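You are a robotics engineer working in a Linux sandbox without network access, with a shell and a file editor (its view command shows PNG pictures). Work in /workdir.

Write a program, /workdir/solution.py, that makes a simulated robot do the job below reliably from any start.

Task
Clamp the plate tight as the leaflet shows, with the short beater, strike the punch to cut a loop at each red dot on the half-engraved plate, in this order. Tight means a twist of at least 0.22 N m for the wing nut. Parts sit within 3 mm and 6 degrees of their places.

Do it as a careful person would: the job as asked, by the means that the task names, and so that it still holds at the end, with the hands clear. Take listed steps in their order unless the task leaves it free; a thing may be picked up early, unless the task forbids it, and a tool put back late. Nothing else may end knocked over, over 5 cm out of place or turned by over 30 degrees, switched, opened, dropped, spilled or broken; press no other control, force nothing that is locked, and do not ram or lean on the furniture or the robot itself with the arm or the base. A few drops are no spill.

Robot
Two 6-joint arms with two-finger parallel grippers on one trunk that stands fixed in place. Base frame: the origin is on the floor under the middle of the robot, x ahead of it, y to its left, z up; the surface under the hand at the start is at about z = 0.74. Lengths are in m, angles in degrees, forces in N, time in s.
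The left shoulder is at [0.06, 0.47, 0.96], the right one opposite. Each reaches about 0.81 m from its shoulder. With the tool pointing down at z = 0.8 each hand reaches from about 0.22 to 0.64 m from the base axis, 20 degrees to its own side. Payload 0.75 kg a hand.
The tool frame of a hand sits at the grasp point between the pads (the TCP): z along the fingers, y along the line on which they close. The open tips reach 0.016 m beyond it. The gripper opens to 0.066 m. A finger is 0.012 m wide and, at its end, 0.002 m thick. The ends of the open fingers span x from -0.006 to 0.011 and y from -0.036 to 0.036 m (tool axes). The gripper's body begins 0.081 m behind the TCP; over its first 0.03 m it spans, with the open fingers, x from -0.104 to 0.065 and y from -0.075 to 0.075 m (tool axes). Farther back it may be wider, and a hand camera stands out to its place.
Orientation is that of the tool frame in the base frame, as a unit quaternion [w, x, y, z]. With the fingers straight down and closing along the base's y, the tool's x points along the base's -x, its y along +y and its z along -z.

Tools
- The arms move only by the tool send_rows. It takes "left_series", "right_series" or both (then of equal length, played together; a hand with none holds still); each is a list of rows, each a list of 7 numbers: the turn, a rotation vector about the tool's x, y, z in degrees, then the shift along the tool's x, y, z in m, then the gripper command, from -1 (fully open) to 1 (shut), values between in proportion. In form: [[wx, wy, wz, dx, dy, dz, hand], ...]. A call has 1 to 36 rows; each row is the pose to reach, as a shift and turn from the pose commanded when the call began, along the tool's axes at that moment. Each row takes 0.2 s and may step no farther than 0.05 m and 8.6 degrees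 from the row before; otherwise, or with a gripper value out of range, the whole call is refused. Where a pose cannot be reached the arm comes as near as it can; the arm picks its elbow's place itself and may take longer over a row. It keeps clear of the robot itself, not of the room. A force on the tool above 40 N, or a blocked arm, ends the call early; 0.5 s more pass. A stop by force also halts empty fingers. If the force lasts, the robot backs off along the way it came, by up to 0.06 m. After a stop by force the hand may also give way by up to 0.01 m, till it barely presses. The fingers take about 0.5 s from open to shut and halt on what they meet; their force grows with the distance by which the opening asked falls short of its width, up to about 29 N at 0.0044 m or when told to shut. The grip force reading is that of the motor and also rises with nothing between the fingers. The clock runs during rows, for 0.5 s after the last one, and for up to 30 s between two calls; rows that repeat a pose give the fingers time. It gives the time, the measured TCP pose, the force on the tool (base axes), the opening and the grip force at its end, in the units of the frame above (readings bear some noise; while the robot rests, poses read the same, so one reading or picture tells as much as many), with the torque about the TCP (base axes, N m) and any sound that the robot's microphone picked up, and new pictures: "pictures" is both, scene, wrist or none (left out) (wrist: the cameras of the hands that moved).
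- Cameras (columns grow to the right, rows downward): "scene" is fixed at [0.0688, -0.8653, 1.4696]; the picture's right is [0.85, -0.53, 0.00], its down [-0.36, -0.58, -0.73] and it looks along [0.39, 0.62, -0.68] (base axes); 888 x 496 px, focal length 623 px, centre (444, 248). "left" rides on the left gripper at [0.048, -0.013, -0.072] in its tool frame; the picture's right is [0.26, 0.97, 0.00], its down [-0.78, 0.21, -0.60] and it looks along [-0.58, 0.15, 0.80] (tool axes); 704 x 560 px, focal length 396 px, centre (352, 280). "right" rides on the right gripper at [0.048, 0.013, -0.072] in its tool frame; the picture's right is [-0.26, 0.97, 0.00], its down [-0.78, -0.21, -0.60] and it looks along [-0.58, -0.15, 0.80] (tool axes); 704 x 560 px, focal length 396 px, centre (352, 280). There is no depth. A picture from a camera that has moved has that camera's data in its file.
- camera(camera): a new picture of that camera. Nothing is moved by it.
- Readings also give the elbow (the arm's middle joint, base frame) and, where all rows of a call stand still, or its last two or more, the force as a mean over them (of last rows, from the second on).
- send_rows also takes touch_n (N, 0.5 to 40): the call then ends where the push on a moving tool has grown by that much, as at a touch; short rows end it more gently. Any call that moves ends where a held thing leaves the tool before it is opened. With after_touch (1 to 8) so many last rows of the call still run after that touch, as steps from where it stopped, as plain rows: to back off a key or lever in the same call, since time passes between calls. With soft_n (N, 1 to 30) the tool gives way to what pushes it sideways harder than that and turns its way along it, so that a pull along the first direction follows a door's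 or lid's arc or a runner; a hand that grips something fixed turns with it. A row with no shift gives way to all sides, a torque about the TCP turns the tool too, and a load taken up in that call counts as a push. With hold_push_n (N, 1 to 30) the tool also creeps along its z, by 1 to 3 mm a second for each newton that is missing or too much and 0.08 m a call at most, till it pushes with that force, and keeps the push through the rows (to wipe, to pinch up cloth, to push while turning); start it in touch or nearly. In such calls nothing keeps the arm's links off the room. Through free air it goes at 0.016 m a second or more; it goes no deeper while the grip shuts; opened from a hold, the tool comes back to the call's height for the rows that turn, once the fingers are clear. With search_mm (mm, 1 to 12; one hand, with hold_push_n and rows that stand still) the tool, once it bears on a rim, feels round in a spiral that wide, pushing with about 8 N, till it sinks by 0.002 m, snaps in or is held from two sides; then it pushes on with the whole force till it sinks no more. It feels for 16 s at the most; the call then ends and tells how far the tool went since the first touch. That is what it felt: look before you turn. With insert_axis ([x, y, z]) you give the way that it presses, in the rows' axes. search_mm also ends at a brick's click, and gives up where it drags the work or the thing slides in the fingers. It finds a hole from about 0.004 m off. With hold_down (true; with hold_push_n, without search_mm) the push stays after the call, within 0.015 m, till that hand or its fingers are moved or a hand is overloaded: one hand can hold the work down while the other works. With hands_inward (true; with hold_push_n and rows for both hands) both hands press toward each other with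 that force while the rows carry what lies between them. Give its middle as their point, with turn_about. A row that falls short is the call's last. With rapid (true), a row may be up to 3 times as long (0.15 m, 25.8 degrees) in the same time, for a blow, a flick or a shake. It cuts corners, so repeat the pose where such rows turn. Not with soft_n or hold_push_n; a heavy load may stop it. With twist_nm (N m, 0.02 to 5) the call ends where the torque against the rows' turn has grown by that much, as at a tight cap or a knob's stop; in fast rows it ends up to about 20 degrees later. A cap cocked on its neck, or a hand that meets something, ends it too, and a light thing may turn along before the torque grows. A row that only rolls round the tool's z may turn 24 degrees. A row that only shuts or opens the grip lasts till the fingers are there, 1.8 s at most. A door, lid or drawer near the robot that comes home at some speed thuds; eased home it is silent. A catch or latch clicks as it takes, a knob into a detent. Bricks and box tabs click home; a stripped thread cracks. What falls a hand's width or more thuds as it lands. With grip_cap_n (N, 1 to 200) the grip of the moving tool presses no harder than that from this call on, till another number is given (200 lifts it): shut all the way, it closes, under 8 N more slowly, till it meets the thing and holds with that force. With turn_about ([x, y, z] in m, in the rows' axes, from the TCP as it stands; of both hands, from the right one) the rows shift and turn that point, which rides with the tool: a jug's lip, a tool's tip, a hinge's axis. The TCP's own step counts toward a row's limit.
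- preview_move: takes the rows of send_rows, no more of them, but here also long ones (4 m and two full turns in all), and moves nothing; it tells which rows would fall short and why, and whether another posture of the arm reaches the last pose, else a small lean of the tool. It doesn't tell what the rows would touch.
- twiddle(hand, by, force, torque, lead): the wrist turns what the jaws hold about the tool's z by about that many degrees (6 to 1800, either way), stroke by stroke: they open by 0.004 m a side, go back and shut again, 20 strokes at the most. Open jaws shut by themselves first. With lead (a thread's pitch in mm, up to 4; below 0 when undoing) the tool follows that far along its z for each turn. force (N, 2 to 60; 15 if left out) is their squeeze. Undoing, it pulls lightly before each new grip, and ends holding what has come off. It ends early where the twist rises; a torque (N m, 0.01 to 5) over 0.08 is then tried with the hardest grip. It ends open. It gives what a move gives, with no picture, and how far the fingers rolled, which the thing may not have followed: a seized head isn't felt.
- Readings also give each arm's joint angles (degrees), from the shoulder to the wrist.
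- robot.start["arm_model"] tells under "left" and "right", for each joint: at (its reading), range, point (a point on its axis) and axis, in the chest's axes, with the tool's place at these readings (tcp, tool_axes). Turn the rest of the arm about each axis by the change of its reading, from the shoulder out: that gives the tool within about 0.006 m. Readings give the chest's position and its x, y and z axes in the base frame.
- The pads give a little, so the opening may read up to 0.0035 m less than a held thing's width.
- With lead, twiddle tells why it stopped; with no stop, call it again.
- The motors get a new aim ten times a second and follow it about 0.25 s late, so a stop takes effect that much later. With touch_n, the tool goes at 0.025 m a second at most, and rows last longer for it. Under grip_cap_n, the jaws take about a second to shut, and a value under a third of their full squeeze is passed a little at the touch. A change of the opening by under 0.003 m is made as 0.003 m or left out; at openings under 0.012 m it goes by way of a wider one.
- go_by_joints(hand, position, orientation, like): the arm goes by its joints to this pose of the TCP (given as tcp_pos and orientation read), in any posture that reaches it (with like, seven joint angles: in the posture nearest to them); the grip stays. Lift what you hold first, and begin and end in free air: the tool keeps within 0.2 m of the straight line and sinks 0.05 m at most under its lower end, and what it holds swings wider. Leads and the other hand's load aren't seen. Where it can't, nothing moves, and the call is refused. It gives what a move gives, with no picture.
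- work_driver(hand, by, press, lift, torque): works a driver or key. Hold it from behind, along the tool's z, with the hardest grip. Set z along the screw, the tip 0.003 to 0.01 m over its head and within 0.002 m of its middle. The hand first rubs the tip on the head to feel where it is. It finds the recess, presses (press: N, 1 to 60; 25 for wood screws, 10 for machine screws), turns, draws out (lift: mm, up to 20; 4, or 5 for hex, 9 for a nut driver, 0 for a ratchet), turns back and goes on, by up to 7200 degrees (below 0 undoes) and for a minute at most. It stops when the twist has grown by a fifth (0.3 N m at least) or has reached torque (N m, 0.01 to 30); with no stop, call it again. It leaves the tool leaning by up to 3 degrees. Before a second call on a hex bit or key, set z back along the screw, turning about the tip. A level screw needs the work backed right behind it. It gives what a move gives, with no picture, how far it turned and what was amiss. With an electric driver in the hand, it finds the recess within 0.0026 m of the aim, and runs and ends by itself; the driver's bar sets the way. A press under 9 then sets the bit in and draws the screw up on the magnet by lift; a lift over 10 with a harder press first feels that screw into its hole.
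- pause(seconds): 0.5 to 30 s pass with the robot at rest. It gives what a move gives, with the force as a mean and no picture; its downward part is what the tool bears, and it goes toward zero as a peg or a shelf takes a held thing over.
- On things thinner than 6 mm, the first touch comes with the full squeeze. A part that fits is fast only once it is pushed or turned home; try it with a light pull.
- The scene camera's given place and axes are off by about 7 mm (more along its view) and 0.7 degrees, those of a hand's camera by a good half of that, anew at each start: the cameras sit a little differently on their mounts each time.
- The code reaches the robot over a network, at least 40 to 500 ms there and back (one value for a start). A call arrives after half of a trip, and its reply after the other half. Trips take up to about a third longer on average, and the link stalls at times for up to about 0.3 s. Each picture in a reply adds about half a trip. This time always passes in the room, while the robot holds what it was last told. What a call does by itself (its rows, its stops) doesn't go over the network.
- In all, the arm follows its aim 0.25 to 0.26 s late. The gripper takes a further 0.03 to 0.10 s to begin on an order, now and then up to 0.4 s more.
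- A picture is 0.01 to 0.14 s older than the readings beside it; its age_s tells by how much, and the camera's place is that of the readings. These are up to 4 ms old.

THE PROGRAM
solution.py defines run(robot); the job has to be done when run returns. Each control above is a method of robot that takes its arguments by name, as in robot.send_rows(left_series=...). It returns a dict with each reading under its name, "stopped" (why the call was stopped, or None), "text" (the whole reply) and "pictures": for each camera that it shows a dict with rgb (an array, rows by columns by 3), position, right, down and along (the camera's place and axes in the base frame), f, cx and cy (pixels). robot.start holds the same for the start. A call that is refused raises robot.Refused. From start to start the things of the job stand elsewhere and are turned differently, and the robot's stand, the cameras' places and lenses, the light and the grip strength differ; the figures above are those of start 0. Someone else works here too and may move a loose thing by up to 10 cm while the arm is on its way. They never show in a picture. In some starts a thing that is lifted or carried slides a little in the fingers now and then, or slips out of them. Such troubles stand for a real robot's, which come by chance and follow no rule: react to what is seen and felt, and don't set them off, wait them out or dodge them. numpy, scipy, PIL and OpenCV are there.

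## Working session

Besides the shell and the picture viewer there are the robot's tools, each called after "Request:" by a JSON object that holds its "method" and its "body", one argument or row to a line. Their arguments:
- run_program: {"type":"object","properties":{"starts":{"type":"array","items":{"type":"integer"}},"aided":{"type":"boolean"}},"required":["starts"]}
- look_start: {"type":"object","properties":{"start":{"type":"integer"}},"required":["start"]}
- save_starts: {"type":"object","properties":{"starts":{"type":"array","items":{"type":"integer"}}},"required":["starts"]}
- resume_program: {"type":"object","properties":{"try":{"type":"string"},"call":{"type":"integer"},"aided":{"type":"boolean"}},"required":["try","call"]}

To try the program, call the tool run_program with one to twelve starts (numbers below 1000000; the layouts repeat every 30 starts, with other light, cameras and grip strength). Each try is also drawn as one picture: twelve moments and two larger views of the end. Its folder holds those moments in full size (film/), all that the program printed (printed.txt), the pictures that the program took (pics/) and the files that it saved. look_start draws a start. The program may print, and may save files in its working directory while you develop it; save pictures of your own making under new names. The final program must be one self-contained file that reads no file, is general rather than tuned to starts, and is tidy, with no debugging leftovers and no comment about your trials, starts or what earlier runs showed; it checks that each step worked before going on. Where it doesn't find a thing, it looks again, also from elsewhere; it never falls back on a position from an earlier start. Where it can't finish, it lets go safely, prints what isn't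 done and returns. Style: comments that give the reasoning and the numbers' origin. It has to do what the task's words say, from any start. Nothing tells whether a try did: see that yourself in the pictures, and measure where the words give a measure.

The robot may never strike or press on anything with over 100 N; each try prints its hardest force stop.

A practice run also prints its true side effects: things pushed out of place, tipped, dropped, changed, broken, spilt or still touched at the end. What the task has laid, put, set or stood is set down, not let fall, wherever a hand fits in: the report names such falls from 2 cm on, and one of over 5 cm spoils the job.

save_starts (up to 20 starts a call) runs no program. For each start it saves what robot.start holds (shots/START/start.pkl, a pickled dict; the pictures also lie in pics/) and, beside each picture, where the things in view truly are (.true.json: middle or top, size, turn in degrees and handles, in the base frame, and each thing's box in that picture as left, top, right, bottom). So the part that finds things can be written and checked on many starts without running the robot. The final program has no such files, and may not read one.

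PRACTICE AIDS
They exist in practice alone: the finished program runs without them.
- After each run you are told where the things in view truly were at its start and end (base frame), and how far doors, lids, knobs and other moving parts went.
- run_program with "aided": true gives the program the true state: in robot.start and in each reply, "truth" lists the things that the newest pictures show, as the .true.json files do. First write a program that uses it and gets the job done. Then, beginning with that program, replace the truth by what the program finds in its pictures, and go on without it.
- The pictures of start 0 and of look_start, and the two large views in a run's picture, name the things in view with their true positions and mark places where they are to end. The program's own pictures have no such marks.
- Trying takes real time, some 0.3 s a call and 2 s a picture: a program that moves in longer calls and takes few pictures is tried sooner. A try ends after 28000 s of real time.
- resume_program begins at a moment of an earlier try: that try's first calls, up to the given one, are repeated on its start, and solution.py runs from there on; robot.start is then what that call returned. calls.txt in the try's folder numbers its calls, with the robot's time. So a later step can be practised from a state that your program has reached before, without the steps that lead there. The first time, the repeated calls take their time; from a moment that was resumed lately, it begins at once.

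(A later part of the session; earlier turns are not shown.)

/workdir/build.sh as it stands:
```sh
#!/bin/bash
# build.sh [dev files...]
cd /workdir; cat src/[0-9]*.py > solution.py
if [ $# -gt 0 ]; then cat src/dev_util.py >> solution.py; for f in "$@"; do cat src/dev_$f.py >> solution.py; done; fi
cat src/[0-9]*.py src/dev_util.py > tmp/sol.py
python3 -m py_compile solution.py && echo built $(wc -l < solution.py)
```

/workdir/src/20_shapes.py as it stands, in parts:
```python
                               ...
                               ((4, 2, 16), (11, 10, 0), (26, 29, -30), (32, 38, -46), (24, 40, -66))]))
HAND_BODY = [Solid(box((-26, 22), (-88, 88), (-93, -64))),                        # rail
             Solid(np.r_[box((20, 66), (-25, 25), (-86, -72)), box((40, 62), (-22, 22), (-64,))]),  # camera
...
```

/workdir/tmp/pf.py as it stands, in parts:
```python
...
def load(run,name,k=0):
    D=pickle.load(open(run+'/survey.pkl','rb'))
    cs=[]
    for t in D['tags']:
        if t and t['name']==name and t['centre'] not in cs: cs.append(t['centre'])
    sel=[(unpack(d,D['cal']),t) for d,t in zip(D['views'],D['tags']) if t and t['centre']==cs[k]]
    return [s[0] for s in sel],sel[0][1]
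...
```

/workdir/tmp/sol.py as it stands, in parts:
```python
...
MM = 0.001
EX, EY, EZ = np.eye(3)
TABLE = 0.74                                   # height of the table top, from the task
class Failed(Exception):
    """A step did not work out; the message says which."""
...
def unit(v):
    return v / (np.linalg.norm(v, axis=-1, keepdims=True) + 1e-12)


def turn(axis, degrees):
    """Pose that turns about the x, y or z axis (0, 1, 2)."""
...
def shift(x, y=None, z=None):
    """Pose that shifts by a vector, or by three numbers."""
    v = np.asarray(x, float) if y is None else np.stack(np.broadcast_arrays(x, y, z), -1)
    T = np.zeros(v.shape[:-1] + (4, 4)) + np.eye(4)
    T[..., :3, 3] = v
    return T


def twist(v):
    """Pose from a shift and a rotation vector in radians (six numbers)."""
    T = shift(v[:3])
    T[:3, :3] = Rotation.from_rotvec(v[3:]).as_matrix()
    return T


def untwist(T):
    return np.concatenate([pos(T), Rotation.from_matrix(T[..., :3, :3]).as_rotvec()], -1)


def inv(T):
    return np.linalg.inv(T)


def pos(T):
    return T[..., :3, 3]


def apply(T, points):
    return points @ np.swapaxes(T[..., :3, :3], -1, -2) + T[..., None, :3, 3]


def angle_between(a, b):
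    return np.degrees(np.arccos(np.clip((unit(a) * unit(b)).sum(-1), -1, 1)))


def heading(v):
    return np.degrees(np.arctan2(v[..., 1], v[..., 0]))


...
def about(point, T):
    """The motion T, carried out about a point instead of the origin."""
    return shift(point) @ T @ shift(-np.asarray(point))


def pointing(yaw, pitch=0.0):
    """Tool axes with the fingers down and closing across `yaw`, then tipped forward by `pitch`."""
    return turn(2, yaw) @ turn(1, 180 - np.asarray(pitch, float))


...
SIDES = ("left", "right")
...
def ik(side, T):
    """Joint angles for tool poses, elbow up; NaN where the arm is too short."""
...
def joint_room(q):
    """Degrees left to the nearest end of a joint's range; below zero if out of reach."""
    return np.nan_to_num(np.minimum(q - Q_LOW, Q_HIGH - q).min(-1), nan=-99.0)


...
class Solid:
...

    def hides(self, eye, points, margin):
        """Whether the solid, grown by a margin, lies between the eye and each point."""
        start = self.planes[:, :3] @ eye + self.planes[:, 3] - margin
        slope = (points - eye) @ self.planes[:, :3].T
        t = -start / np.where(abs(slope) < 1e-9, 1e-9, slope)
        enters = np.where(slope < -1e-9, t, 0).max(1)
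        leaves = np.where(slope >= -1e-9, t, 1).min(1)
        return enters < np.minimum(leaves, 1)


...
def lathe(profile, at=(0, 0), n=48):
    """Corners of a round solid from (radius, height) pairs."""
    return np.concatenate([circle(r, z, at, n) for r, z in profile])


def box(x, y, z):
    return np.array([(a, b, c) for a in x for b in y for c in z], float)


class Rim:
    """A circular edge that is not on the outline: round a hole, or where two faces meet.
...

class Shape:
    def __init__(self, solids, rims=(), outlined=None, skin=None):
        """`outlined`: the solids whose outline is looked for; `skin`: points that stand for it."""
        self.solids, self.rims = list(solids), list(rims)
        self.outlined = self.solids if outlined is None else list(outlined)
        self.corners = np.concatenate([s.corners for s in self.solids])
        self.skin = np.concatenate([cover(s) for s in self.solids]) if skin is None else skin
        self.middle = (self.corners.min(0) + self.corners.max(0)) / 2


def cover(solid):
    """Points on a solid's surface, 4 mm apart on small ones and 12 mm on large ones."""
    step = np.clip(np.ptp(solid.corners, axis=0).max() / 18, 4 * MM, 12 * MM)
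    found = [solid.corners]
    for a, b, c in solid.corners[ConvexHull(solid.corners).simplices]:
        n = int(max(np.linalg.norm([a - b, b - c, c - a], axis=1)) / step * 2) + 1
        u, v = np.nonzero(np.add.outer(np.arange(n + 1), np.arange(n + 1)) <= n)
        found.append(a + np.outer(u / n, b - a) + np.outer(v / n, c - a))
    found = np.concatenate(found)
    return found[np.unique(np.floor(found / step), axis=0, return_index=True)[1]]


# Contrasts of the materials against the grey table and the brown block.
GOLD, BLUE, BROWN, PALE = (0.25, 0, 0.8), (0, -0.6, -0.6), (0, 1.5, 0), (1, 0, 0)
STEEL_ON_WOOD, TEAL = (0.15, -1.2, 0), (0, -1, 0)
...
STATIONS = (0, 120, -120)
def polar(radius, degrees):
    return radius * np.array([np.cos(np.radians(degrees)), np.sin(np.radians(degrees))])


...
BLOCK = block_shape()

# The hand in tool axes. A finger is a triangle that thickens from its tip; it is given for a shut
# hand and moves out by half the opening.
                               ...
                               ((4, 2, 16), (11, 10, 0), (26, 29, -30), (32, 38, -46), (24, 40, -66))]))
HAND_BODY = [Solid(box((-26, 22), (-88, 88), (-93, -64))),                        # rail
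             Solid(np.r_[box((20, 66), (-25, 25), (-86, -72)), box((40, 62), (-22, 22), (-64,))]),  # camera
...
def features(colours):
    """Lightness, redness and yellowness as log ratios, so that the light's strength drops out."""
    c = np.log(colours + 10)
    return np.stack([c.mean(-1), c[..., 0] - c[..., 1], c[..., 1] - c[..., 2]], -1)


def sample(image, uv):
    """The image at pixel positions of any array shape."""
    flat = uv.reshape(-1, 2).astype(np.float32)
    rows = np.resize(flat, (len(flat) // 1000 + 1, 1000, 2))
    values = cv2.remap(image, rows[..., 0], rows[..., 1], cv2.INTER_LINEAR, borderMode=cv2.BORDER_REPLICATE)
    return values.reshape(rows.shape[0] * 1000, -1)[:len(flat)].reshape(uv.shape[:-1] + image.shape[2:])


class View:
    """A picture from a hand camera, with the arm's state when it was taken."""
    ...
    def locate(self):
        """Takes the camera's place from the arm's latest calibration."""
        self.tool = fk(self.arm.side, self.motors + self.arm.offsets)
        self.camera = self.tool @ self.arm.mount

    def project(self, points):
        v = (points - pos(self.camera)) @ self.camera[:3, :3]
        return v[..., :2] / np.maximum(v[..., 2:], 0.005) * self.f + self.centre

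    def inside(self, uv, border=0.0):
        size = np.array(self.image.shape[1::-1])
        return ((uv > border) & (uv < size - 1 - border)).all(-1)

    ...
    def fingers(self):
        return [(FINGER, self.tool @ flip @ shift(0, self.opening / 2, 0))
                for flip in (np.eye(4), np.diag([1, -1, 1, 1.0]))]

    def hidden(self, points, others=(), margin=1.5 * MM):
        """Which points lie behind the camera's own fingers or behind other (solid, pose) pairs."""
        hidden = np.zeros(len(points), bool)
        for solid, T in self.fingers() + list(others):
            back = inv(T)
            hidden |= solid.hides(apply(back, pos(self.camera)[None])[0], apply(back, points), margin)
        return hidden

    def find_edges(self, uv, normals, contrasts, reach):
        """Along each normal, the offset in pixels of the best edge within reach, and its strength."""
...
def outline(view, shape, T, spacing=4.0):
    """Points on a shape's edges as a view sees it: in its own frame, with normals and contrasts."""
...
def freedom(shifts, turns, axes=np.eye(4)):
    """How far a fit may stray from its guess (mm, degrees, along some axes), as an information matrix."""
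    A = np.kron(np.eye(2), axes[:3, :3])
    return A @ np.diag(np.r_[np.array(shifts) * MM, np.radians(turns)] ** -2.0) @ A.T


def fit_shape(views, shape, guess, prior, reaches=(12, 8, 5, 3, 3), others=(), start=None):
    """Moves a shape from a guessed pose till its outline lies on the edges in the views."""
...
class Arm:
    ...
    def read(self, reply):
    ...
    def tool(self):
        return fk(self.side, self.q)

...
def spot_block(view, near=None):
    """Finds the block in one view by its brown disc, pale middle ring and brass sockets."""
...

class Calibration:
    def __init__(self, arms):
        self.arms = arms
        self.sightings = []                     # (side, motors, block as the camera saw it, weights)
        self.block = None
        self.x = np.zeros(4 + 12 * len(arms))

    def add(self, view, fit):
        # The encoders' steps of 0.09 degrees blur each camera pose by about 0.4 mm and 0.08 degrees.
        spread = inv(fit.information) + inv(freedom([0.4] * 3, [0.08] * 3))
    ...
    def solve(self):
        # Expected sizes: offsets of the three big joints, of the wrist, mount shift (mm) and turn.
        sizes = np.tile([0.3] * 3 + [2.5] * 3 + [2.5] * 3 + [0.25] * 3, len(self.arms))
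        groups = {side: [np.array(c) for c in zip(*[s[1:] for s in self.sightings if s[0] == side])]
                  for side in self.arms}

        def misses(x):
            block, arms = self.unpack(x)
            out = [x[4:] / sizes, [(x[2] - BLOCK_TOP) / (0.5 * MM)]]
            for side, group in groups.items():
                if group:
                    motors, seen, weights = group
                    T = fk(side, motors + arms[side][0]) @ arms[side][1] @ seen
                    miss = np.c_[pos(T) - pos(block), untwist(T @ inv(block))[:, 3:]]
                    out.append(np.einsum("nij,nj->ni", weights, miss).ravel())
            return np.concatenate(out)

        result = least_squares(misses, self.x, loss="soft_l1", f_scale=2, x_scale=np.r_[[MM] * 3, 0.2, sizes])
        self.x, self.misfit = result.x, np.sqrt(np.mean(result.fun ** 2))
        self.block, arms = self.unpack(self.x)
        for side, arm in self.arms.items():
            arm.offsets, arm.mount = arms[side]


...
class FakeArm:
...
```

```bash
cd /workdir; python3 - <<'E'
s=open('src/20_shapes.py').read()
a=s.index('# The hand in tool axes')
s=s[:a]+'''
def turned_shape(radius, height, chamfer):
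    """A steel cylinder. Its colour is the table's, but the top's chamfer always shows."""
    profile = [(radius - chamfer, 0), (radius, chamfer), (radius, height - chamfer), (radius - chamfer, height)]
    return Shape([Solid(lathe(profile))],
                 [Rim(radius, height - chamfer, "near", PALE), Rim(radius, chamfer, "near", PALE, facing=-1)])


def hollow_skin(profile):
    return lathe(profile, n=96) * MM


def beater_section(x, half_width, low, high):
    return np.r_[box((x,), (-half_width, half_width), (low + 5, high - 5)),
                 box((x,), (5 - half_width, half_width - 5), (low, high))]


# Every part's frame is at the middle of its foot, with z up as it sits in the finished job.
ANVIL = turned_shape(25, 18, 1)
POST = turned_shape(9, 40, 1)
RING = Shape([Solid(lathe([(70.4, 0), (72, 1.6), (72, 16.4), (70.4, 18)], n=72), BROWN)],
             [Rim(54.5, 16.4, "near", (0, -1.5, 0)), Rim(54.5, 1.6, "far", (0, -1.5, 0))],
             skin=hollow_skin([(r, z) for r in (54.5, 63, 72) for z in (0, 9, 18)]))
DOT_CIRCLE, DOT_ANGLES, PLATE_FLOOR = 52, (154, 180, 206), 9
PLATE = Shape([Solid(lathe([(74, 0), (80, 8), (85.5, 26), (84, 28)], n=72))],
              [Rim(85.1, 26.4, "all", (0.7, 0, 0.6)), Rim(82.6, 26.4, "all", (-0.7, 0, -0.3))]
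              + [Rim(3, PLATE_FLOOR, "all", (0, 1, -0.5), polar(DOT_CIRCLE, a)) for a in DOT_ANGLES], outlined=[],
              skin=hollow_skin([(75, 0), (80, 9), (83, 18), (85.5, 26), (82, 28)]
                               + [(r, PLATE_FLOOR) for r in range(5, 80, 10)]))
STRAP = Shape([Solid(box((-34, 34), (-9, 9), (0, 12)), BLUE)],
              [Rim(4.5, 12, "all", (-1, 0, 0)), Rim(4.5, 0, "all", (-1, 0, 0), facing=-1)])
WING = ((6.8, 2.5), (16.2, 6.4), (20.8, 14), (20.2, 21.7), (19.2, 24.2), (15.9, 25.5), (12, 24.6), (6.9, 11))
NUT = Shape([Solid(lathe([(9.7, 0), (7.8, 10.8)], n=32), GOLD)]
            + [Solid([(s * x, y, z) for x, z in WING for y in (-2.3, 2.3)], GOLD) for s in (1, -1)])
BEATER = Shape([Solid(np.concatenate([beater_section(*s) for s in sections]), BROWN) for sections in (
    ((125, 24, 3, 41), (121, 27.5, 0, 44), (68, 26.5, 0, 42), (-63, 15.5, 0, 31.5)),
    ((-62, 15.5, 0, 31.5), (-122, 15.4, 0, 29), (-125, 13.5, 2, 27)))])
PUNCH = Shape([Solid(lathe([(5.8, 25), (5.8, 97)], n=24), TEAL),
               Solid(lathe([(5.8, 97), (8, 114), (7.5, 118), (4, 120)], n=24)),
               Solid(lathe([(1, 0), (5.8, 25)], n=24))])
STAND = Shape([Solid(lathe([(30, 0), (32, 2), (32, 40), (30, 42)]), (0.5, 0.3, 0.5))],
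              [Rim(8, 42, "all", (-1, 0, 0))])

# The hand in tool axes. A finger is a wedge that thickens from its tip; it is given for a shut
# hand and moves out by half the opening. The slim one is what the hand's own camera sees of it.
TIP, PAD_X, MAX_OPENING = 16 * MM, 2.8 * MM, 0.066
FINGER = Solid(np.concatenate([box((2.8 - w, 2.8 + w), (0, t), (z,)) for w, t, z in
                               ((5, 2, 16), (11, 10, 0), (24, 26, -30), (31, 38, -46), (24, 40, -66))]))
SLIM_FINGER = Solid(np.r_[box((-2.0, 7.7), (0, 2.1), (16,)), box((-28.5, 34.2), (7.0,), (-60,)),
                          box((-18, 23.6), (33.3,), (-60,))], (-1, 0, 0))
'''+s[s.index('HAND_BODY'):]+'''

def both_fingers(opening):
    return [flip @ shift(0, opening / 2, 0) for flip in (np.eye(4), np.diag([1, -1, 1, 1.0]))]
'''
open('src/20_shapes.py','w').write(s)
s=open('src/30_vision.py').read()
s=s.replace('''        return [(FINGER, self.tool @ flip @ shift(0, self.opening / 2, 0))
                for flip in (np.eye(4), np.diag([1, -1, 1, 1.0]))]
''','''        return [(SLIM_FINGER, self.tool @ T) for T in both_fingers(self.opening)]
''')
open('src/30_vision.py','w').write(s)
s=open('src/50_calib.py').read()
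s=s.replace('''class Calibration:
''','''def spot_fingers(views):
    """Where the camera sits on the hand, from the open fingers' outline: the mount and its weights.

    The fingers stay put from view to view, so the mean of the views shows them on a plain ground.
    """
    view = copy.copy(views[0])
    view.image = np.mean([v.image for v in views], 0)
    view.camera, view.fingers = view.arm.nominal_mount, list
    fingers = Shape([Solid(apply(T, SLIM_FINGER.corners) / MM, SLIM_FINGER.contrast)
                     for T in both_fingers(view.opening)])
    points, normals, _ = outline(view, fingers, np.eye(4))
    straight = points[:, 2] > -20 * MM          # farther back the real finger bends
    points, normals = points[straight], normals[straight]
    light = cv2.GaussianBlur(features(view.image)[..., 0], (0, 0), 1.5)
    shifts = np.mgrid[-9:10, -9:10, -11:12].reshape(3, -1).T * MM
    uv = view.project(points + shifts[:, None])
    steps = np.clip(sample(light, uv + 2 * normals) - sample(light, uv - 2 * normals), -0.2, 0.4)
    start = shift(shifts[(steps * view.inside(uv)).mean(1).argmax()])
    fit = fit_shape([view], fingers, np.eye(4), freedom([4] * 3, [0.25] * 3), (6, 4, 3, 3), start=start)
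    return inv(fit.pose) @ view.camera, np.linalg.cholesky(fit.information).T, fit


class Calibration:
''')
s=s.replace('''        self.block = None
        self.x''','''        self.mounts = {}                        # side: (mount from the fingers' outline, weights)
        self.block = None
        self.x''')
s=s.replace('''            for side, group in groups.items():
''','''            out += [weights @ untwist(mount @ inv(arms[side][1])) for side, (mount, weights) in self.mounts.items()]
            for side, group in groups.items():
''')
s=s.replace("[2.5] * 3 + [2.5] * 3 + [0.25]","[2.5] * 3 + [4] * 3 + [0.25]")
open('src/50_calib.py','w').write(s)
s=open('src/10_kin.py').read()
open('src/10_kin.py','w').write('import copy\n\n'+s)
E
./build.sh; cat > tmp/c1.py <<'E'
from sol import *
def recal(run,n=99):
    D=pickle.load(open(run+'/survey.pkl','rb'))
    arms={}
    for s in SIDES:
        r=FakeArm(); r.start=pickle.load(open('../shots/0/start.pkl','rb')); arms[s]=Arm(r,s)
    cal=Calibration(arms); V=[]
    for d in D['views']:
        a=arms[d['side']]; a.motors,a.opening=d['motors'],d['opening']; V.append(View(a,dict(rgb=d['rgb'],f=d['f'],cx=d['c'][0]+.5,cy=d['c'][1]+.5)))
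    for s in SIDES:
        m,w,f=spot_fingers([v for v in V if v.arm.side==s][:4]); cal.mounts[s]=m,w; print(s,f.match,f.count,untwist(m@inv(arms[s].nominal_mount))*[1e3,1e3,1e3,57,57,57])
    for v in V[:n]:
        v.locate(); f=spot_block(v,pos(D['block']))
        if f and f.count>250: cal.add(v,f)
    for v in V: v.locate()
    print(len(cal.sightings),cal.misfit,cal.x[:4]*[1e3,1e3,1e3,1]); print(cal.x[4:16]); print(cal.x[16:])
    return D,V,cal
SH={'clamp strap':(STRAP,0),'wing nut':(NUT,110),'leather ring':(RING,0),'half-engraved plate':(PLATE,0),'short beater':(BEATER,0)}
def truthT(t):
    sh,tilt=SH[t['name']]; return sh,shift(t['centre'])@turn(2,t['yaw']+(90 if sh is PLATE else 0))@turn(0,tilt)@shift(-sh.middle)
if __name__=='__main__':
  for run in('runs/012_start0','runs/011_start24'):
    D,V,cal=recal(run)
    for t in D['truth']:
        if t['name'] not in SH: continue
        sh,T=truthT(t)
        for s in SIDES:
            W=[v for v in V if v.arm.side==s and np.linalg.norm(pos(v.camera)-pos(T))<.42 and v.inside(v.project(pos(T)[None]),20)[0] and not v.hidden(pos(T)[None])[0]]
            if not W: continue
            f=fit_shape(W,sh,T,freedom([6]*3,[1,1,5]),(16,12,8,5,4,3))
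            print(t['name'],s,len(W),t['centre'],(apply(f.pose,sh.middle[None])[0]-t['centre'])*1e3,round(f.match,2))
E
cd tmp; time python3 c1.py
```

```text
built 764
left 0.6186440677966102 118 [-0.45  2.57  1.8  -0.04 -0.06 -0.09]
right 0.7563025210084033 119 [0.55 0.34 4.26 0.   0.19 0.11]
13 0.9322774772792826 [451.   -61.45 769.93  -0.31]
[-0.31 -0.24  0.27  0.06  0.19 -2.92 -0.44  2.58  1.68  0.04 -0.14 -0.04]
[-0.46 -0.07 -0.17  1.02  2.03  0.1   0.69  0.29  3.98 -0.02  0.51 -0.  ]
leather ring left 7 [0.564, 0.164, 0.749] [-2.75 -2.05  0.18] 0.91
leather ring right 1 [0.564, 0.164, 0.749] [-1.59 -0.93 -0.95] 1.0
half-engraved plate left 6 [0.346, 0.258, 0.754] [-1.89 -1.1   0.53] 0.69
clamp strap left 3 [0.64, -0.111, 0.746] [-3.79 -2.69 -0.85] 0.65
clamp strap right 4 [0.64, -0.111, 0.746] [-5.23 -2.67  1.69] 0.91
clamp strap right 11 [0.428, -0.374, 0.746] [-6.13 -1.08  1.66] 0.69
clamp strap right 4 [0.637, -0.264, 0.746] [-5.25 -1.25  2.03] 0.94
wing nut right 4 [0.639, -0.187, 0.747] [-4.78 -2.73  1.86] 0.88
wing nut left 1 [0.269, -0.146, 0.747] [-4.64 -1.17 -1.48] 1.0
wing nut right 7 [0.269, -0.146, 0.747] [-3.91 -1.4  -0.3 ] 0.68
wing nut left 2 [0.535, -0.246, 0.747] [-4.95 -1.88  0.11] 0.88
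wing nut right 10 [0.535, -0.246, 0.747] [-5.24 -1.32  1.75] 0.71
short beater right 8 [0.464, -0.569, 0.762] [-5.4   1.06  1.69] 0.59
left 0.680327868852459 122 [ 0.53  1.42  4.69 -0.01  0.04  0.01]
right 0.6612903225806451 124 [ 1.54 -3.06 -3.13 -0.1  -0.13  0.08]
14 1.8655944518254663 [508.19  36.43 769.65  -0.52]
[ 0.23 -0.46  0.03 -1.77 -0.82  2.65  1.89  0.71 -0.19  0.15  0.04  0.  ]
[-0.2   0.18 -0.44 -0.69  0.98  0.84  1.51 -3.05 -3.06 -0.24 -0.28  0.03]
leather ring left 3 [0.608, 0.298, 0.749] [ 4.77 -3.68 -1.09] 0.86
half-engraved plate left 2 [0.401, 0.306, 0.754] [ 2.72 -1.81 -0.91] 0.93
clamp strap right 3 [0.525, -0.321, 0.746] [-0.06 -3.34 -0.77] 1.0
clamp strap left 1 [0.375, -0.129, 0.746] [ 1.22 -5.2  -1.89] 0.98
clamp strap right 2 [0.375, -0.129, 0.746] [ 1.47 -2.06 -1.73] 0.73
clamp strap left 1 [0.54, -0.217, 0.746] [ 2.59 -4.58 -1.43] 1.0
clamp strap right 2 [0.54, -0.217, 0.746] [ 1.11 -3.26  0.01] 0.98
wing nut right 1 [0.688, -0.365, 0.747] [ 0.74 -4.96 -0.84] 0.94
wing nut right 2 [0.372, -0.195, 0.747] [ 0.65 -2.63 -1.19] 0.99
wing nut left 3 [0.649, -0.116, 0.747] [ 0.2  -4.03  2.36] 0.81
wing nut right 4 [0.649, -0.116, 0.747] [ 2.35 -4.94 -0.37] 0.94
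short beater right 3 [0.525, -0.476, 0.762] [-0.81 -3.56 -0.45] 0.67
real	0m17.143s
user	0m15.887s
sys	0m0.697s
```

```bash
cd /workdir; python3 - <<'E'
s=open('src/50_calib.py').read()
a=s.index('def spot_fingers'); b=s.index('class Calibration')
s=s[:a]+'''def spot_fingers(views):
    """Where the camera sits on the hand, from the open fingers' outline: the mount and its weights.

    The fingers stay put from view to view, so the mean of the views shows them on a plain ground.
    """
    view = copy.copy(views[0])
    view.image, view.camera = np.mean([v.image for v in views], 0), view.arm.nominal_mount
    edges = np.concatenate([np.linspace(a, b, 16) for a, b in FINGER_EDGES]) * MM
    ways = np.repeat([np.subtract(b, a) for a, b in FINGER_EDGES], 16, 0) * MM / 50
    points, ahead = (np.concatenate([apply(T, edges + sign * k * ways) for T, sign in
                                     zip(both_fingers(view.opening), (1, -1))]) for k in (0, 1))
    normals = unit((view.project(points) - view.project(ahead))[:, ::-1] * [1, -1])
    light = cv2.GaussianBlur(features(view.image)[..., 0], (0, 0), 1.5)
    shifts = np.mgrid[-10:11, -10:11, -12:13].reshape(3, -1).T * MM
    uv = view.project(points + shifts[:, None])
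    steps = np.clip(sample(light, uv + 2 * normals) - sample(light, uv - 2 * normals), -0.2, 0.4)
    x = np.r_[shifts[(steps * view.inside(uv)).mean(1).argmax()], 0, 0, 0]
    sizes = np.r_[[4 * MM] * 3, np.radians([0.25] * 3)]
    for reach in (6, 4, 3):
        uv = view.project(apply(twist(x), points))
        offsets, strength = view.find_edges(uv, normals, np.tile(SLIM_FINGER.contrast, (len(uv), 1)), reach)
        found = (strength > 0.15) & view.inside(uv, 5)

        def misses(x):
            gap = ((view.project(apply(twist(x), points)) - uv) * normals).sum(1) - offsets
            return np.r_[gap[found] / 0.5, x / sizes]

        result = least_squares(misses, x, loss="cauchy", x_scale=sizes)
        x = result.x
    if (abs(result.fun[:-6]) < 1).sum() < 0.6 * len(points):
        return None
    return inv(twist(x)) @ view.camera, np.linalg.cholesky(result.jac.T @ result.jac).T / 2


'''+s[b:]
open('src/50_calib.py','w').write(s)
s=open('src/20_shapes.py').read()
s=s.replace("HAND_BODY =","""FINGER_EDGES = (((16.3, 18.9, -25), (7.9, 2.5, 15)), ((6.7, 0.07, 16), (-1, -0.05, 15.7)),
                ((-2.4, 0.05, 14.7), (-16.3, 3.8, -25)))
HAND_BODY =""")
open('src/20_shapes.py','w').write(s)
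s=open('tmp/c1.py').read()
s=s.replace("m,w,f=spot","m,w=spot").replace("f.match,f.count,untw","untw")
open('tmp/c1.py','w').write(s)
E
./build.sh; cd tmp; time python3 c1.py
```

```text
built 778
left [-0.6   2.69  0.69 -0.01 -0.16  0.21]
right [ 0.6   0.21  3.83  0.09  0.44 -0.15]
13 0.935718847677937 [451.08 -61.34 770.12  -0.31]
[-0.3  -0.16  0.23  0.07  0.16 -3.18 -0.58  2.7   0.68  0.06 -0.11  0.24]
[-0.45 -0.06 -0.2   1.02  2.03  0.32  0.64  0.18  3.8  -0.02  0.53 -0.23]
leather ring left 7 [0.564, 0.164, 0.749] [-2.73 -1.8   0.41] 0.93
leather ring right 1 [0.564, 0.164, 0.749] [-1.61 -0.89 -0.66] 1.0
half-engraved plate left 6 [0.346, 0.258, 0.754] [-1.92 -1.22  1.13] 0.67
clamp strap left 3 [0.64, -0.111, 0.746] [-4.1  -2.55 -0.48] 0.65
clamp strap right 4 [0.64, -0.111, 0.746] [-5.04 -2.62  1.85] 0.92
clamp strap right 11 [0.428, -0.374, 0.746] [-5.93 -1.01  1.9 ] 0.69
clamp strap right 4 [0.637, -0.264, 0.746] [-5.   -1.18  2.15] 0.92
wing nut right 4 [0.639, -0.187, 0.747] [-4.79 -2.59  2.2 ] 0.88
wing nut left 1 [0.269, -0.146, 0.747] [-4.76 -1.19 -1.3 ] 1.0
wing nut right 7 [0.269, -0.146, 0.747] [-3.85 -1.23 -0.07] 0.71
wing nut left 2 [0.535, -0.246, 0.747] [-4.65 -1.74  0.13] 0.88
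wing nut right 10 [0.535, -0.246, 0.747] [-5.09 -1.2   1.96] 0.69
short beater right 8 [0.464, -0.569, 0.762] [-5.22  1.01  1.82] 0.61
left [ 2.78 -1.21 -3.97  0.02  0.03 -0.04]
right [ 1.41 -3.09 -3.96 -0.17 -0.32 -0.07]
14 0.6064330434970864 [507.1   36.59 770.53  -0.32]
[ 0.26 -0.16 -0.02 -1.81 -0.95  2.49  2.78 -1.22 -3.96 -0.02  0.06 -0.06]
[-0.11  0.11 -0.34 -0.72  0.99  0.92  1.42 -3.13 -3.95 -0.25 -0.26 -0.12]
leather ring left 3 [0.608, 0.298, 0.749] [ 4.06 -4.28  0.4 ] 0.95
half-engraved plate left 2 [0.401, 0.306, 0.754] [ 2.48 -2.71  1.57] 0.98
clamp strap right 3 [0.525, -0.321, 0.746] [-0.5  -2.89  0.17] 1.0
clamp strap left 1 [0.375, -0.129, 0.746] [-0.16 -4.66 -1.4 ] 0.98
clamp strap right 2 [0.375, -0.129, 0.746] [ 0.74 -2.03 -0.47] 0.75
clamp strap left 1 [0.54, -0.217, 0.746] [ 2.64 -5.05 -1.55] 1.0
clamp strap right 2 [0.54, -0.217, 0.746] [ 0.35 -2.83  1.18] 0.97
wing nut right 1 [0.688, -0.365, 0.747] [ 0.73 -4.15 -0.66] 0.94
wing nut right 2 [0.372, -0.195, 0.747] [ 0.07 -2.47  0.5 ] 0.99
wing nut left 3 [0.649, -0.116, 0.747] [ 2.56 -4.93  0.02] 0.86
wing nut right 4 [0.649, -0.116, 0.747] [ 1.51 -4.32  0.83] 0.94
short beater right 3 [0.525, -0.476, 0.762] [-1.34 -2.9   0.7 ] 0.66
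real	0m17.708s
user	0m16.629s
sys	0m0.829s
```

```bash
cd /workdir; python3 - <<'E'
s=open('src/20_shapes.py').read()
a=s.index('class Shape:'); b=s.index('# Contrasts of the')
s=s[:a]+'''class Shape:
    def __init__(self, solids, rims=(), outlined=None, hollow=None):
        """`outlined`: the solids whose outline is looked for; `hollow`: radius and floor of a hole."""
        self.solids, self.rims, self.hollow = list(solids), list(rims), hollow
        self.outlined = self.solids if outlined is None else list(outlined)
        self.corners = np.concatenate([s.corners for s in self.solids])
        self.middle = (self.corners.min(0) + self.corners.max(0)) / 2
        self.radius = np.linalg.norm(self.corners - self.middle, axis=1).max()


def cover(solid, step):
    """Points on a solid's surface, about `step` apart, its corners among them."""
    found = []
    for a, b, c in solid.corners[ConvexHull(solid.corners).simplices]:
        n = int(max(np.linalg.norm([a - b, b - c, c - a], axis=1)) / step * 1.5) + 1
        u, v = np.nonzero(np.add.outer(np.arange(n + 1), np.arange(n + 1)) <= n)
        found.append(a + np.outer(u / n, b - a) + np.outer(v / n, c - a))
    found = np.concatenate(found)
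    return np.r_[solid.corners, found[np.unique(np.floor(found / step), axis=0, return_index=True)[1]]]


'''+s[b:]
s=s.replace('''    def hides(self, eye''','''    def roof(self, T, x, y):
        """Height of the solid's top over these places when it stands at T; zero beside it."""
        n = self.planes[:, :3] @ T[:3, :3].T
        n[abs(n[:, 2]) < 1e-6, 2] = 1e-6
        z = (n @ pos(T) - self.planes[:, 3] - x[..., None] * n[:, 0] - y[..., None] * n[:, 1]) / n[:, 2]
        top = z[..., n[:, 2] > 0].min(-1)
        return np.where(top >= z[..., n[:, 2] < 0].max(-1), top, 0)

    def hides(self, eye''')
s=s.replace('''def hollow_skin(profile):
    return lathe(profile, n=96) * MM


''','')
s=s.replace('''
             skin=hollow_skin([(r, z) for r in (54.5, 63, 72) for z in (0, 9, 18)]))''',' hollow=(54.5, 0))')
s=s.replace('''outlined=[],
              skin=hollow_skin([(75, 0), (80, 9), (83, 18), (85.5, 26), (82, 28)]
                               + [(r, PLATE_FLOOR) for r in range(5, 80, 10)]))''','''
              outlined=[], hollow=(77, PLATE_FLOOR))''').replace("DOT_ANGLES], \n","DOT_ANGLES],\n")
s=s.replace('''
# The hand in tool''','''LEAFLET = Shape([Solid([(x, y, z) for y in (-210, 210) for x, z in ((0, 0), (0, 8), (110, 265), (193, 0))], PALE)])

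# The hand in tool''')
open('src/20_shapes.py','w').write(s)
E
cat > src/60_plan.py <<'E'


# ----------------------------------------------------------------------------------------------
# Planning. The far side of the block is at the very end of both arms' reach, so the way a part
# is taken decides whether it can be put there; where no grip suits both ends it is set down and
# taken anew.
# ----------------------------------------------------------------------------------------------

def disc(radius):
    return cv2.getStructuringElement(cv2.MORPH_ELLIPSE, (2 * radius + 1, 2 * radius + 1))


class Terrain:
    """The height of all that stands on the table, by the millimetre.

    What is above it can also be reached from straight above, so one test covers the way in too.
    """
    CORNER, SIZE = np.array([0.1, -0.85]), np.array([900, 1700])

    def __init__(self, things):
        height = np.full(self.SIZE, TABLE, np.float32)
        for shape, T in things:
            for solid in shape.solids:
                cells = (apply(T, solid.corners)[:, :2] - self.CORNER) / MM
                low, high = (np.clip(c, 0, self.SIZE).astype(int) for c in (cells.min(0), cells.max(0) + 2))
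                x, y = np.mgrid[low[0]:high[0], low[1]:high[1]] * MM + self.CORNER[:, None, None]
                top = solid.roof(T, x, y)
                if shape.hollow:
                    inside = np.hypot(x - T[0, 3], y - T[1, 3]) < shape.hollow[0] * MM
                    top[inside] = T[2, 3] + shape.hollow[1] * MM
                patch = height[low[0]:high[0], low[1]:high[1]]
                np.maximum(patch, top, out=patch)
        # Things are grown by what the arm's aim may be off at best (2 mm) and as a rule (7 mm).
        self.tight, self.wide = cv2.dilate(height, disc(2)), cv2.dilate(height, disc(7))

    def gap(self, heights, T, points):
        """For each pose, how far the lowest of these points is above the ground under it."""
        gaps = []
        for first in range(0, len(T), 500):
            P = apply(T[first:first + 500].astype(np.float32), points.astype(np.float32))
            i, j = (np.clip((P[..., k] - self.CORNER[k]) / MM + 0.5, 0, self.SIZE[k] - 1).astype(int)
                    for k in (0, 1))
            gaps.append((P[..., 2] - heights[i, j]).min(-1))
        return np.concatenate(gaps) if gaps else np.zeros(0)


FINGER_SKIN = cover(FINGER, 7 * MM)
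BODY_SKIN = np.concatenate([cover(solid, 14 * MM) for solid in HAND_BODY])


def finger_points(*openings):
    return np.concatenate([apply(T, FINGER_SKIN) for opening in openings for T in both_fingers(opening)])


def pose_costs(side, T, terrain, openings, lift=0.04):
    """How awkward each tool pose is: about 0 with room all round, infinite if it cannot be had."""
    flat = T.reshape(-1, 4, 4)
    costs = np.full(len(flat), np.inf)
    room = joint_room(ik(side, flat))
    k = np.flatnonzero(room > 1.5)
    room = np.minimum(room[k], joint_room(ik(side, shift(lift * EZ) @ flat[k])) + 1)
    k, room = k[room > 1.5], room[room > 1.5]
    fingers = finger_points(*openings)
    corners = np.concatenate([solid.corners for solid in HAND_BODY])
    for heights, points, least in ((terrain.tight, corners, 2), (terrain.tight, fingers, 0.4),
                                   (terrain.wide, BODY_SKIN, 2)):
        gap = terrain.gap(heights, flat[k], points)
        k, room, gap = (a[gap > least * MM] for a in (k, room, gap))
    costs[k] = (1.5 * np.exp(-room / 6) + np.exp(-gap / (6 * MM))
                + 0.8 * (terrain.gap(terrain.wide, flat[k], fingers) < 0))
    return costs.reshape(T.shape[:-2])


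def pinch(point, yaw, pitch, depth):
    """Tool pose that has `point` (mm) between the pads, `depth` mm beyond the TCP."""
    return shift(np.array(point) * MM) @ pointing(yaw, pitch) @ shift(-PAD_X, 0, -depth * MM)


class Kind:
    """What a sort of part looks like and how it is handled.

    `grips`: (tool pose in the part's frame, cost); `width`: what the fingers span in them;
    `alike`: turns that leave it looking the same; `rests`: the ways it lies on a flat top.
    """

    def __init__(self, name, shape, mass, width, grips, alike, rests=(np.eye(4),)):
        self.name, self.shape, self.mass, self.width = name, shape, mass, width * MM
        self.grips, self.grip_costs = (np.array(column) for column in zip(*grips))
        self.alike, self.rests = np.reshape(alike, (-1, 4, 4)), rests
        self.wide = min(self.width + 14 * MM, MAX_OPENING)      # opening on the way to it
        self.loose = self.width + 5 * MM                        # opening that lets it go


def resting(shape, T):
    """The turn T, with the shape's middle over the origin and its lowest point at height zero."""
    T = shift(-apply(T, shape.middle[None])[0]) @ T
    return shift(0, 0, -apply(T, shape.corners)[:, 2].min()) @ T


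ROUND = turn(2, np.arange(0, 360, 7.5))
HALF_TURN = turn(2, [0, 180])
PITCHES = (-40, -30, -20, -10, 0, 10, 20, 30, 38, 44, 48, 52, 56, 60)


def steep(pitch):
    """A steep hand gives its camera the best view and is the stiffest."""
    return (pitch / 55) ** 2


KINDS = {kind.name: kind for kind in (
    Kind("anvil", ANVIL, 0.28, 50, [(pinch((0, 0, z), 0, p, 10), steep(p) + (z - 13) / 4)
                                    for p in PITCHES for z in (13, 14.5, 16)], ROUND),
    Kind("ring", RING, 0.1, 17.5, [(pinch((0, 63.2, 9), yaw, p, 10), 3 * steep(p))
                                   for p in PITCHES[1:8] for yaw in (0, 180)], ROUND),
    Kind("plate", PLATE, 0.35, 4, [(turn(2, a) @ shift(0, 82 * MM, 20 * MM) @ turn(0, -lean) @ pinch((0, 0, 0), yaw, p, 8),
                                    3 * steep(p) + abs(lean - 12) / 15)
                                   for a in range(0, 360, 6) for p in (-20, 0, 20) for yaw in (0, 180)
                                   for lean in (4, 12)], np.eye(4)),
    Kind("post", POST, 0.08, 18, [(pinch((0, 0, z), 0, p, d), steep(p) + (z - 27) / 20 + (d - 6) / 12)
                                  for p in PITCHES for z, d in ((27, 6), (33, 9), (36, 12))], ROUND),
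    Kind("strap", STRAP, 0.05, 18, [(pinch((x, 0, z), 0, p, 11), steep(p) + (x / 25) ** 2 + (z - 7) / 5)
                                    for p in PITCHES for x in (-26, -18, -9, 0, 9, 18) for z in (7, 8.5)], HALF_TURN),
    Kind("nut", NUT, 0.03, 41, [(pinch((0, 0, 18), 90, p, d), steep(p) / 3 + (d - 7) / 8)
                                for p in range(-115, 116, 5) for d in (7, 13, 15)], HALF_TURN,
         (np.eye(4), resting(NUT, turn(0, 110)))),
)}


class Station:
    """A place where a part is taken or put: for each arm and grip, the best way to hold it there."""

    def __init__(self, kind, poses, terrain, openings, slack=None):
        """`poses`: the part's poses that will do; `slack`: what each costs beyond the rest."""
        self.poses = (np.reshape(poses, (-1, 1, 4, 4)) @ kind.alike).reshape(-1, 4, 4)
        tools = self.poses[None] @ kind.grips[:, None]
        costs = np.array([pose_costs(side, tools, terrain, openings) for side in SIDES])
        if slack is not None:
            costs += np.repeat(slack, len(kind.alike))
        self.choice, self.costs = costs.argmin(-1), costs.min(-1)


class Move:
    """One arm takes a part at one pose and puts it at another, in one grip."""

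    def __init__(self, kind, first, second):
        costs = first.costs + second.costs + kind.grip_costs
        best = np.unravel_index(np.argmin(costs), costs.shape)
        self.cost, self.side, self.grip = costs[best], SIDES[best[0]], kind.grips[best[1]]
        self.start, self.end = first.poses[first.choice[best]], second.poses[second.choice[best]]


def parking_poses(kind, terrain, block, rng):
    """Random poses on free, level patches of the table or the block that the arms can reach."""
    room = int(kind.shape.radius / MM) + 10
    patch = np.ones((2 * room + 1,) * 2)
    while True:
        spot = np.array([rng.uniform(0.25 + room * MM / 2, 0.6), rng.uniform(-0.45, 0.4)])
        if rng.random() < 0.5:
            spot[1] = rng.normal(0, 0.12)       # both arms reach the middle
        i, j = ((spot - terrain.CORNER) / MM).astype(int)
        heights = terrain.tight[i - room:i + room + 1, j - room:j + room + 1]
        if heights.shape == patch.shape and np.ptp(heights[disc(room) > 0]) < 1.5 * MM:
            rest = kind.rests[rng.integers(len(kind.rests)) if rng.random() < 0.3 else 0]
            yield shift(*spot, heights[room, room]) @ turn(2, rng.uniform(0, 360)) @ rest


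REGRASP = 2.5                                   # cost of setting a part down on the way


def plan_move(kind, pose, goals, slack, terrain, block, rng):
    """The first move of the cheapest chain that brings a part to a goal; and whether it ends there."""
    start = Station(kind, pose, terrain, (kind.width, kind.wide))
    goal = Station(kind, goals, terrain, (kind.width, kind.loose), slack)
    best = Move(kind, start, goal)
    cost, arrives, stops = best.cost, True, []
    if not np.isfinite(start.costs.min() + goal.costs.min()):
        raise Failed(f"no arm reaches the {kind.name}" + ("'s place" if np.isfinite(start.costs.min()) else ""))
    spots = parking_poses(kind, terrain, block, rng)
    least = (start.costs + kind.grip_costs).min() + (goal.costs + kind.grip_costs).min() + REGRASP
    while cost > least + 0.02 * len(stops) and len(stops) < 300:
        stop = Station(kind, next(spots), terrain, (kind.width, kind.wide))
        stop.reach, stop.rest = Move(kind, start, stop), Move(kind, stop, goal).cost
        chains = [(stop, stop.rest + REGRASP)]
        for other in stops:
            link = (stop.costs + other.costs + kind.grip_costs).min() + 2 * REGRASP
            chains += [(stop, link + other.rest), (other, link + stop.rest)]
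        for first, rest in chains:
            if first.reach.cost + rest < cost:
                best, cost, arrives = first.reach, first.reach.cost + rest, False
        stops.append(stop)
    if not np.isfinite(cost):
        raise Failed(f"no way was found to bring the {kind.name} to its place")
    best.total, best.searched = cost, len(stops)
    return best, arrives
E
./build.sh; cat > tmp/lay.py <<'E'
from sol import *
import json,glob
out={}
for k in range(30):
    r=FakeArm(); r.start=pickle.load(open('../shots/%d/start.pkl'%k,'rb'))
    tr={}
    for f in glob.glob('../shots/%d/pics/*.true.json'%k)+glob.glob('../shots/%d/pics/*.true.json'%(k+30)):
        J=json.load(open(f)); J=J if isinstance(J,list) else J.get('things',J)
        for t in J: tr[(t['name'],tuple(t['centre']))]=t
    B=[]
    for s in SIDES:
        a=Arm(r,s); v=View(a,r.start['pictures'][s]); f=spot_block(v)
        if f:
            # undo the wrist offsets: the block lies level at a known height
            T=f.pose; n=T[:3,2]; c=np.cross(n,EZ); C=about(pos(v.tool@shift(0,0,-.2)),twist(np.r_[0,0,0,c])); B.append((f.count,C@T))
    out[k]=dict(truth=list(tr.values()),block=max(B,key=lambda b:b[0])[1] if B else None)
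    print(k,len(tr),[(b[0],(pos(b[1])*1e3).round(),round(heading(b[1][:3,0]),1)) for b in B])
pickle.dump(out,open('layouts.pkl','wb'))
E
cd tmp; python3 lay.py; head -c 600 ../shots/0/pics/000_scene.true.json
```

```text
built 974
0 13 [(np.int64(432), array([453., -68., 771.]), np.float64(-2.9)), (np.int64(124), array([448., -61., 770.]), np.float64(0.1))]
1 13 [(np.int64(468), array([453., -14., 776.]), np.float64(0.4))]
2 17 [(np.int64(338), array([448., -64., 770.]), np.float64(-0.3)), (np.int64(122), array([478., -63., 779.]), np.float64(-41.9))]
3 15 []
4 14 [(np.int64(226), array([ 474., -108.,  774.]), np.float64(-1.9))]
5 15 []
6 13 [(np.int64(276), array([504., -67., 778.]), np.float64(-2.1))]
7 13 [(np.int64(386), array([465.,   1., 767.]), np.float64(2.3)), (np.int64(161), array([450.,   2., 775.]), np.float64(1.7))]
8 18 [(np.int64(342), array([506.,  33., 776.]), np.float64(-2.6))]
9 14 [(np.int64(431), array([451., -11., 766.]), np.float64(-0.1))]
10 13 [(np.int64(333), array([454., -12., 771.]), np.float64(0.3))]
11 14 [(np.int64(334), array([504., -58., 771.]), np.float64(3.0))]
12 14 [(np.int64(256), array([ 441., -117.,  765.]), np.float64(-2.2)), (np.int64(182), array([ 456., -107.,  771.]), np.float64(0.5))]
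13 13 [(np.int64(482), array([457.,  52., 772.]), np.float64(1.4))]
14 12 [(np.int64(336), array([517.,   0., 768.]), np.float64(3.8))]
15 13 [(np.int64(375), array([505.,  41., 778.]), np.float64(0.5))]
16 13 [(np.int64(305), array([508., -54., 773.]), np.float64(-0.0))]
17 13 [(np.int64(222), array([ 458., -122.,  767.]), np.float64(-1.8))]
18 12 [(np.int64(325), array([447., -18., 772.]), np.float64(-2.8))]
19 13 [(np.int64(290), array([511., -54., 772.]), np.float64(3.7))]
20 15 [(np.int64(196), array([ 455., -114.,  772.]), np.float64(0.6))]
21 12 [(np.int64(303), array([506., -62., 773.]), np.float64(-1.5))]
22 13 [(np.int64(317), array([456.,  37., 776.]), np.float64(0.2))]
23 13 [(np.int64(303), array([504.,  34., 774.]), np.float64(-2.3))]
24 13 [(np.int64(350), array([511.,  41., 766.]), np.float64(2.0))]
25 13 [(np.int64(336), array([460., -23., 768.]), np.float64(-2.6))]
26 13 [(np.int64(370), array([518.,  43., 769.]), np.float64(-1.1))]
27 13 [(np.int64(464), array([457.,  52., 779.]), np.float64(4.4))]
28 14 [(np.int64(443), array([455., -16., 775.]), np.float64(0.5))]
29 13 [(np.int64(347), array([509., -51., 766.]), np.float64(2.3))]
{"time_s": 0.0, "things": [{"name": "round anvil", "centre": [0.483, 0.41, 0.749], "size": [0.05, 0.05, 0.018], "yaw": 123.0, "tilt": 0, "foot_top_z": [0.74, 0.758], "box": [297, 89, 315, 107]}, {"name": "leather ring", "centre": [0.564, 0.164, 0.749], "size": [0.144, 0.144, 0.018], "yaw": -102.0, "tilt": 0, "foot_top_z": [0.74, 0.758], "box": [354, 116, 422, 157]}, {"name": "half-engraved plate", "centre": [0.346, 0.258, 0.754], "size": [0.171, 0.171, 0.028], "yaw": 12.0, "tilt": 0, "foot_top_z": [0.74, 0.768], "box": [234, 117, 316, 169]}, {"name": "heel post", "centre": [0.38, -0.269, 0.76]
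```

```bash
cd /workdir; cat >> src/dev_util.py <<'E'
NAMES={'round anvil':('anvil',ANVIL),'leather ring':('ring',RING),'half-engraved plate':('plate',PLATE),'heel post':('post',POST),'clamp strap':('strap',STRAP),'wing nut':('nut',NUT),'short beater':('beater',BEATER),'teal punch':('punch',PUNCH),'punch stand':('stand',STAND),'leaflet':('leaflet',LEAFLET)}
def truth_pose(t):
    n,sh=NAMES[t['name']]
    return n,sh,shift(t['centre'])@turn(2,t['yaw']+(90 if n in('plate','leaflet') else 0))@turn(0,t['tilt'] if n!='punch' else 0)@shift(-sh.middle)
E
./build.sh; cat > tmp/p1.py <<'E'
from sol import *
import time,sys
L=pickle.load(open('layouts.pkl','rb'))
def leaning(T,most,pivot=0):
    tilts=[(0,0)]+[(a,t) for t in most for a in range(0,360,45)]
    return [T@turn(2,a)@turn(0,t)@turn(2,-a) for a,t in tilts],np.array([t*.2 for a,t in tilts])
for k in map(int,sys.argv[1:]):
    B=L[k]['block']; B=shift(.455,-.115,.77) if B is None else shift(B[0,3],B[1,3],.77)
    if k==14: B=shift(.512,-.012,.77)
    P=[]
    for t in L[k]['truth']:
        n,sh,T=truth_pose(t)
        if not any(m==n and np.linalg.norm(pos(U)-pos(T))<.02 for m,s,U in P): P.append([n,sh,T])
    if not any(p[0]=='leaflet' for p in P): P.append(['leaflet',LEAFLET,shift(B[0,3]+.235,B[1,3]-.03,.74)])
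    jobs=[('anvil',[B],None),('ring',[B],None),('plate',[B@shift(0,0,.012)],None)]
    jobs+=[('post',*leaning(B@turn(2,a)@shift(.135,0,0),(4,8) if a==0 else ())) for a in STATIONS]
    jobs+=[('strap',[B@turn(2,a)@shift(.108,0,.04)@turn(2,y) for y in (0,4,-4)],np.array([0,1,1.])) for a in STATIONS]
    jobs+=[('nut',B@turn(2,a)@shift(.108,0,.065)@turn(2,np.arange(0,180,10)),None) for a in STATIONS]
    done=set(); rng=np.random.default_rng(0); print('layout',k,pos(B))
    for name,goals,slack in jobs:
        c=[i for i,p in enumerate(P) if p[0]==name and i not in done]
        if not c: print('  no',name); continue
        i=c[0]; done.add(i); t0=time.time(); out=[]
        ter=Terrain([(BLOCK,B)]+[(p[1],p[2]) for j,p in enumerate(P) if j!=i])
        try:
            for m in range(4):
                mv,arr=plan_move(KINDS[name],P[i][2],goals,slack,ter,B,rng); P[i][2]=mv.end
                a,b=mv.start@mv.grip,mv.end@mv.grip
                out.append('%s c%.1f/%.1f n%d tilt %d>%d room %d>%d%s'%(mv.side[0],mv.cost,mv.total,mv.searched,angle_between(a[:3,2],-EZ),angle_between(b[:3,2],-EZ),joint_room(ik(mv.side,a)),joint_room(ik(mv.side,b)),' lean %d'%angle_between(mv.end[:3,2],EZ) if arr else ' at %s'%pos(mv.end)))
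                if arr: break
        except Failed as e: out.append('FAIL '+str(e)); P[i][2]=goals[0]
        print('  ',name,' | '.join(out),'%.1fs'%(time.time()-t0))
E
cd tmp; python3 p1.py 0 14 24
```

```text
built 974
layout 0 [ 0.45 -0.07  0.77]
   anvil l c0.5/0.5 n0 tilt 30>30 room 32>10 lean 0 0.7s
   ring FAIL no arm reaches the ring's place 0.3s
   plate l c0.1/0.1 n0 tilt 12>12 room 34>19 lean 0 0.3s
   post r c1.6/1.6 n0 tilt 30>30 room 36>7 lean 0 0.7s
   post r c1.0/1.0 n0 tilt 30>30 room 29>4 lean 0 0.6s
   post r c0.1/0.1 n0 tilt 10>10 room 29>23 lean 0 0.5s
   strap FAIL no arm reaches the strap 0.4s
   strap r c0.7/0.7 n0 tilt 10>10 room 34>12 lean 0 0.4s
   strap FAIL no arm reaches the strap 0.4s
   nut r c3.0/3.0 n0 tilt 40>70 room 8>13 lean 0 0.5s
   nut r c2.3/6.8 n103 tilt 5>5 room 23>22 at [ 0.38 -0.3   0.75] | r c2.0/2.0 n0 tilt 15>94 room 23>14 lean 0 1.7s
   nut r c2.4/2.4 n0 tilt 10>99 room 19>10 lean 0 0.6s
layout 14 [ 0.51 -0.01  0.77]
  no anvil
   ring FAIL no arm reaches the ring's place 0.3s
   plate l c0.1/0.1 n0 tilt 12>12 room 23>21 lean 0 0.3s
   post FAIL no arm reaches the post's place 0.5s
   post r c2.6/2.6 n4 tilt 52>52 room 25>8 lean 0 0.9s
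   post r c0.3/0.3 n0 tilt 20>20 room 14>31 lean 0 0.4s
   strap r c3.6/3.6 n0 tilt 48>48 room 20>3 lean 0 0.3s
   strap r c0.1/3.2 n7 tilt 10>10 room 34>16 at [0.29 0.05 0.74] | l c0.6/0.6 n0 tilt 0>0 room 29>22 lean 0 0.5s
   strap FAIL no arm reaches the strap 0.3s
   nut r c2.0/2.0 n0 tilt 35>75 room 13>12 lean 0 0.3s
   nut r c2.9/2.9 n0 tilt 25>85 room 2>14 lean 0 0.6s
   nut r c1.7/1.7 n0 tilt 45>65 room 13>35 lean 0 0.5s
layout 24 [0.51 0.04 0.77]
   anvil l c0.2/0.2 n0 tilt 20>20 room 36>16 lean 0 0.4s
   ring FAIL no arm reaches the ring's place 0.3s
   plate l c0.1/0.1 n0 tilt 12>12 room 19>19 lean 0 0.2s
   post r c0.3/7.1 n2 tilt 20>20 room 15>32 at [ 0.28 -0.07  0.74] | l c4.4/4.4 n0 tilt 48>51 room 23>2 lean 4 1.0s
   post r c0.3/2.9 n13 tilt 20>20 room 12>30 at [ 0.27 -0.03  0.74] | l c0.1/0.1 n0 tilt 10>10 room 23>32 lean 0 2.3s
   post r c0.9/0.9 n0 tilt 30>30 room 25>28 lean 0 0.5s
   strap r c0.1/4.7 n22 tilt 0>0 room 25>16 at [0.29 0.02 0.74] | l c2.0/2.0 n0 tilt 44>44 room 19>6 lean 0 0.6s
   strap l c1.7/1.7 n0 tilt 30>30 room 10>9 lean 0 0.3s
   strap r c0.6/0.6 n0 tilt 10>10 room 24>25 lean 0 0.3s
   nut FAIL no arm reaches the nut 0.3s
   nut r c2.0/2.0 n0 tilt 45>65 room 11>11 lean 0 0.5s
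   nut FAIL no arm reaches the nut 0.5s
```

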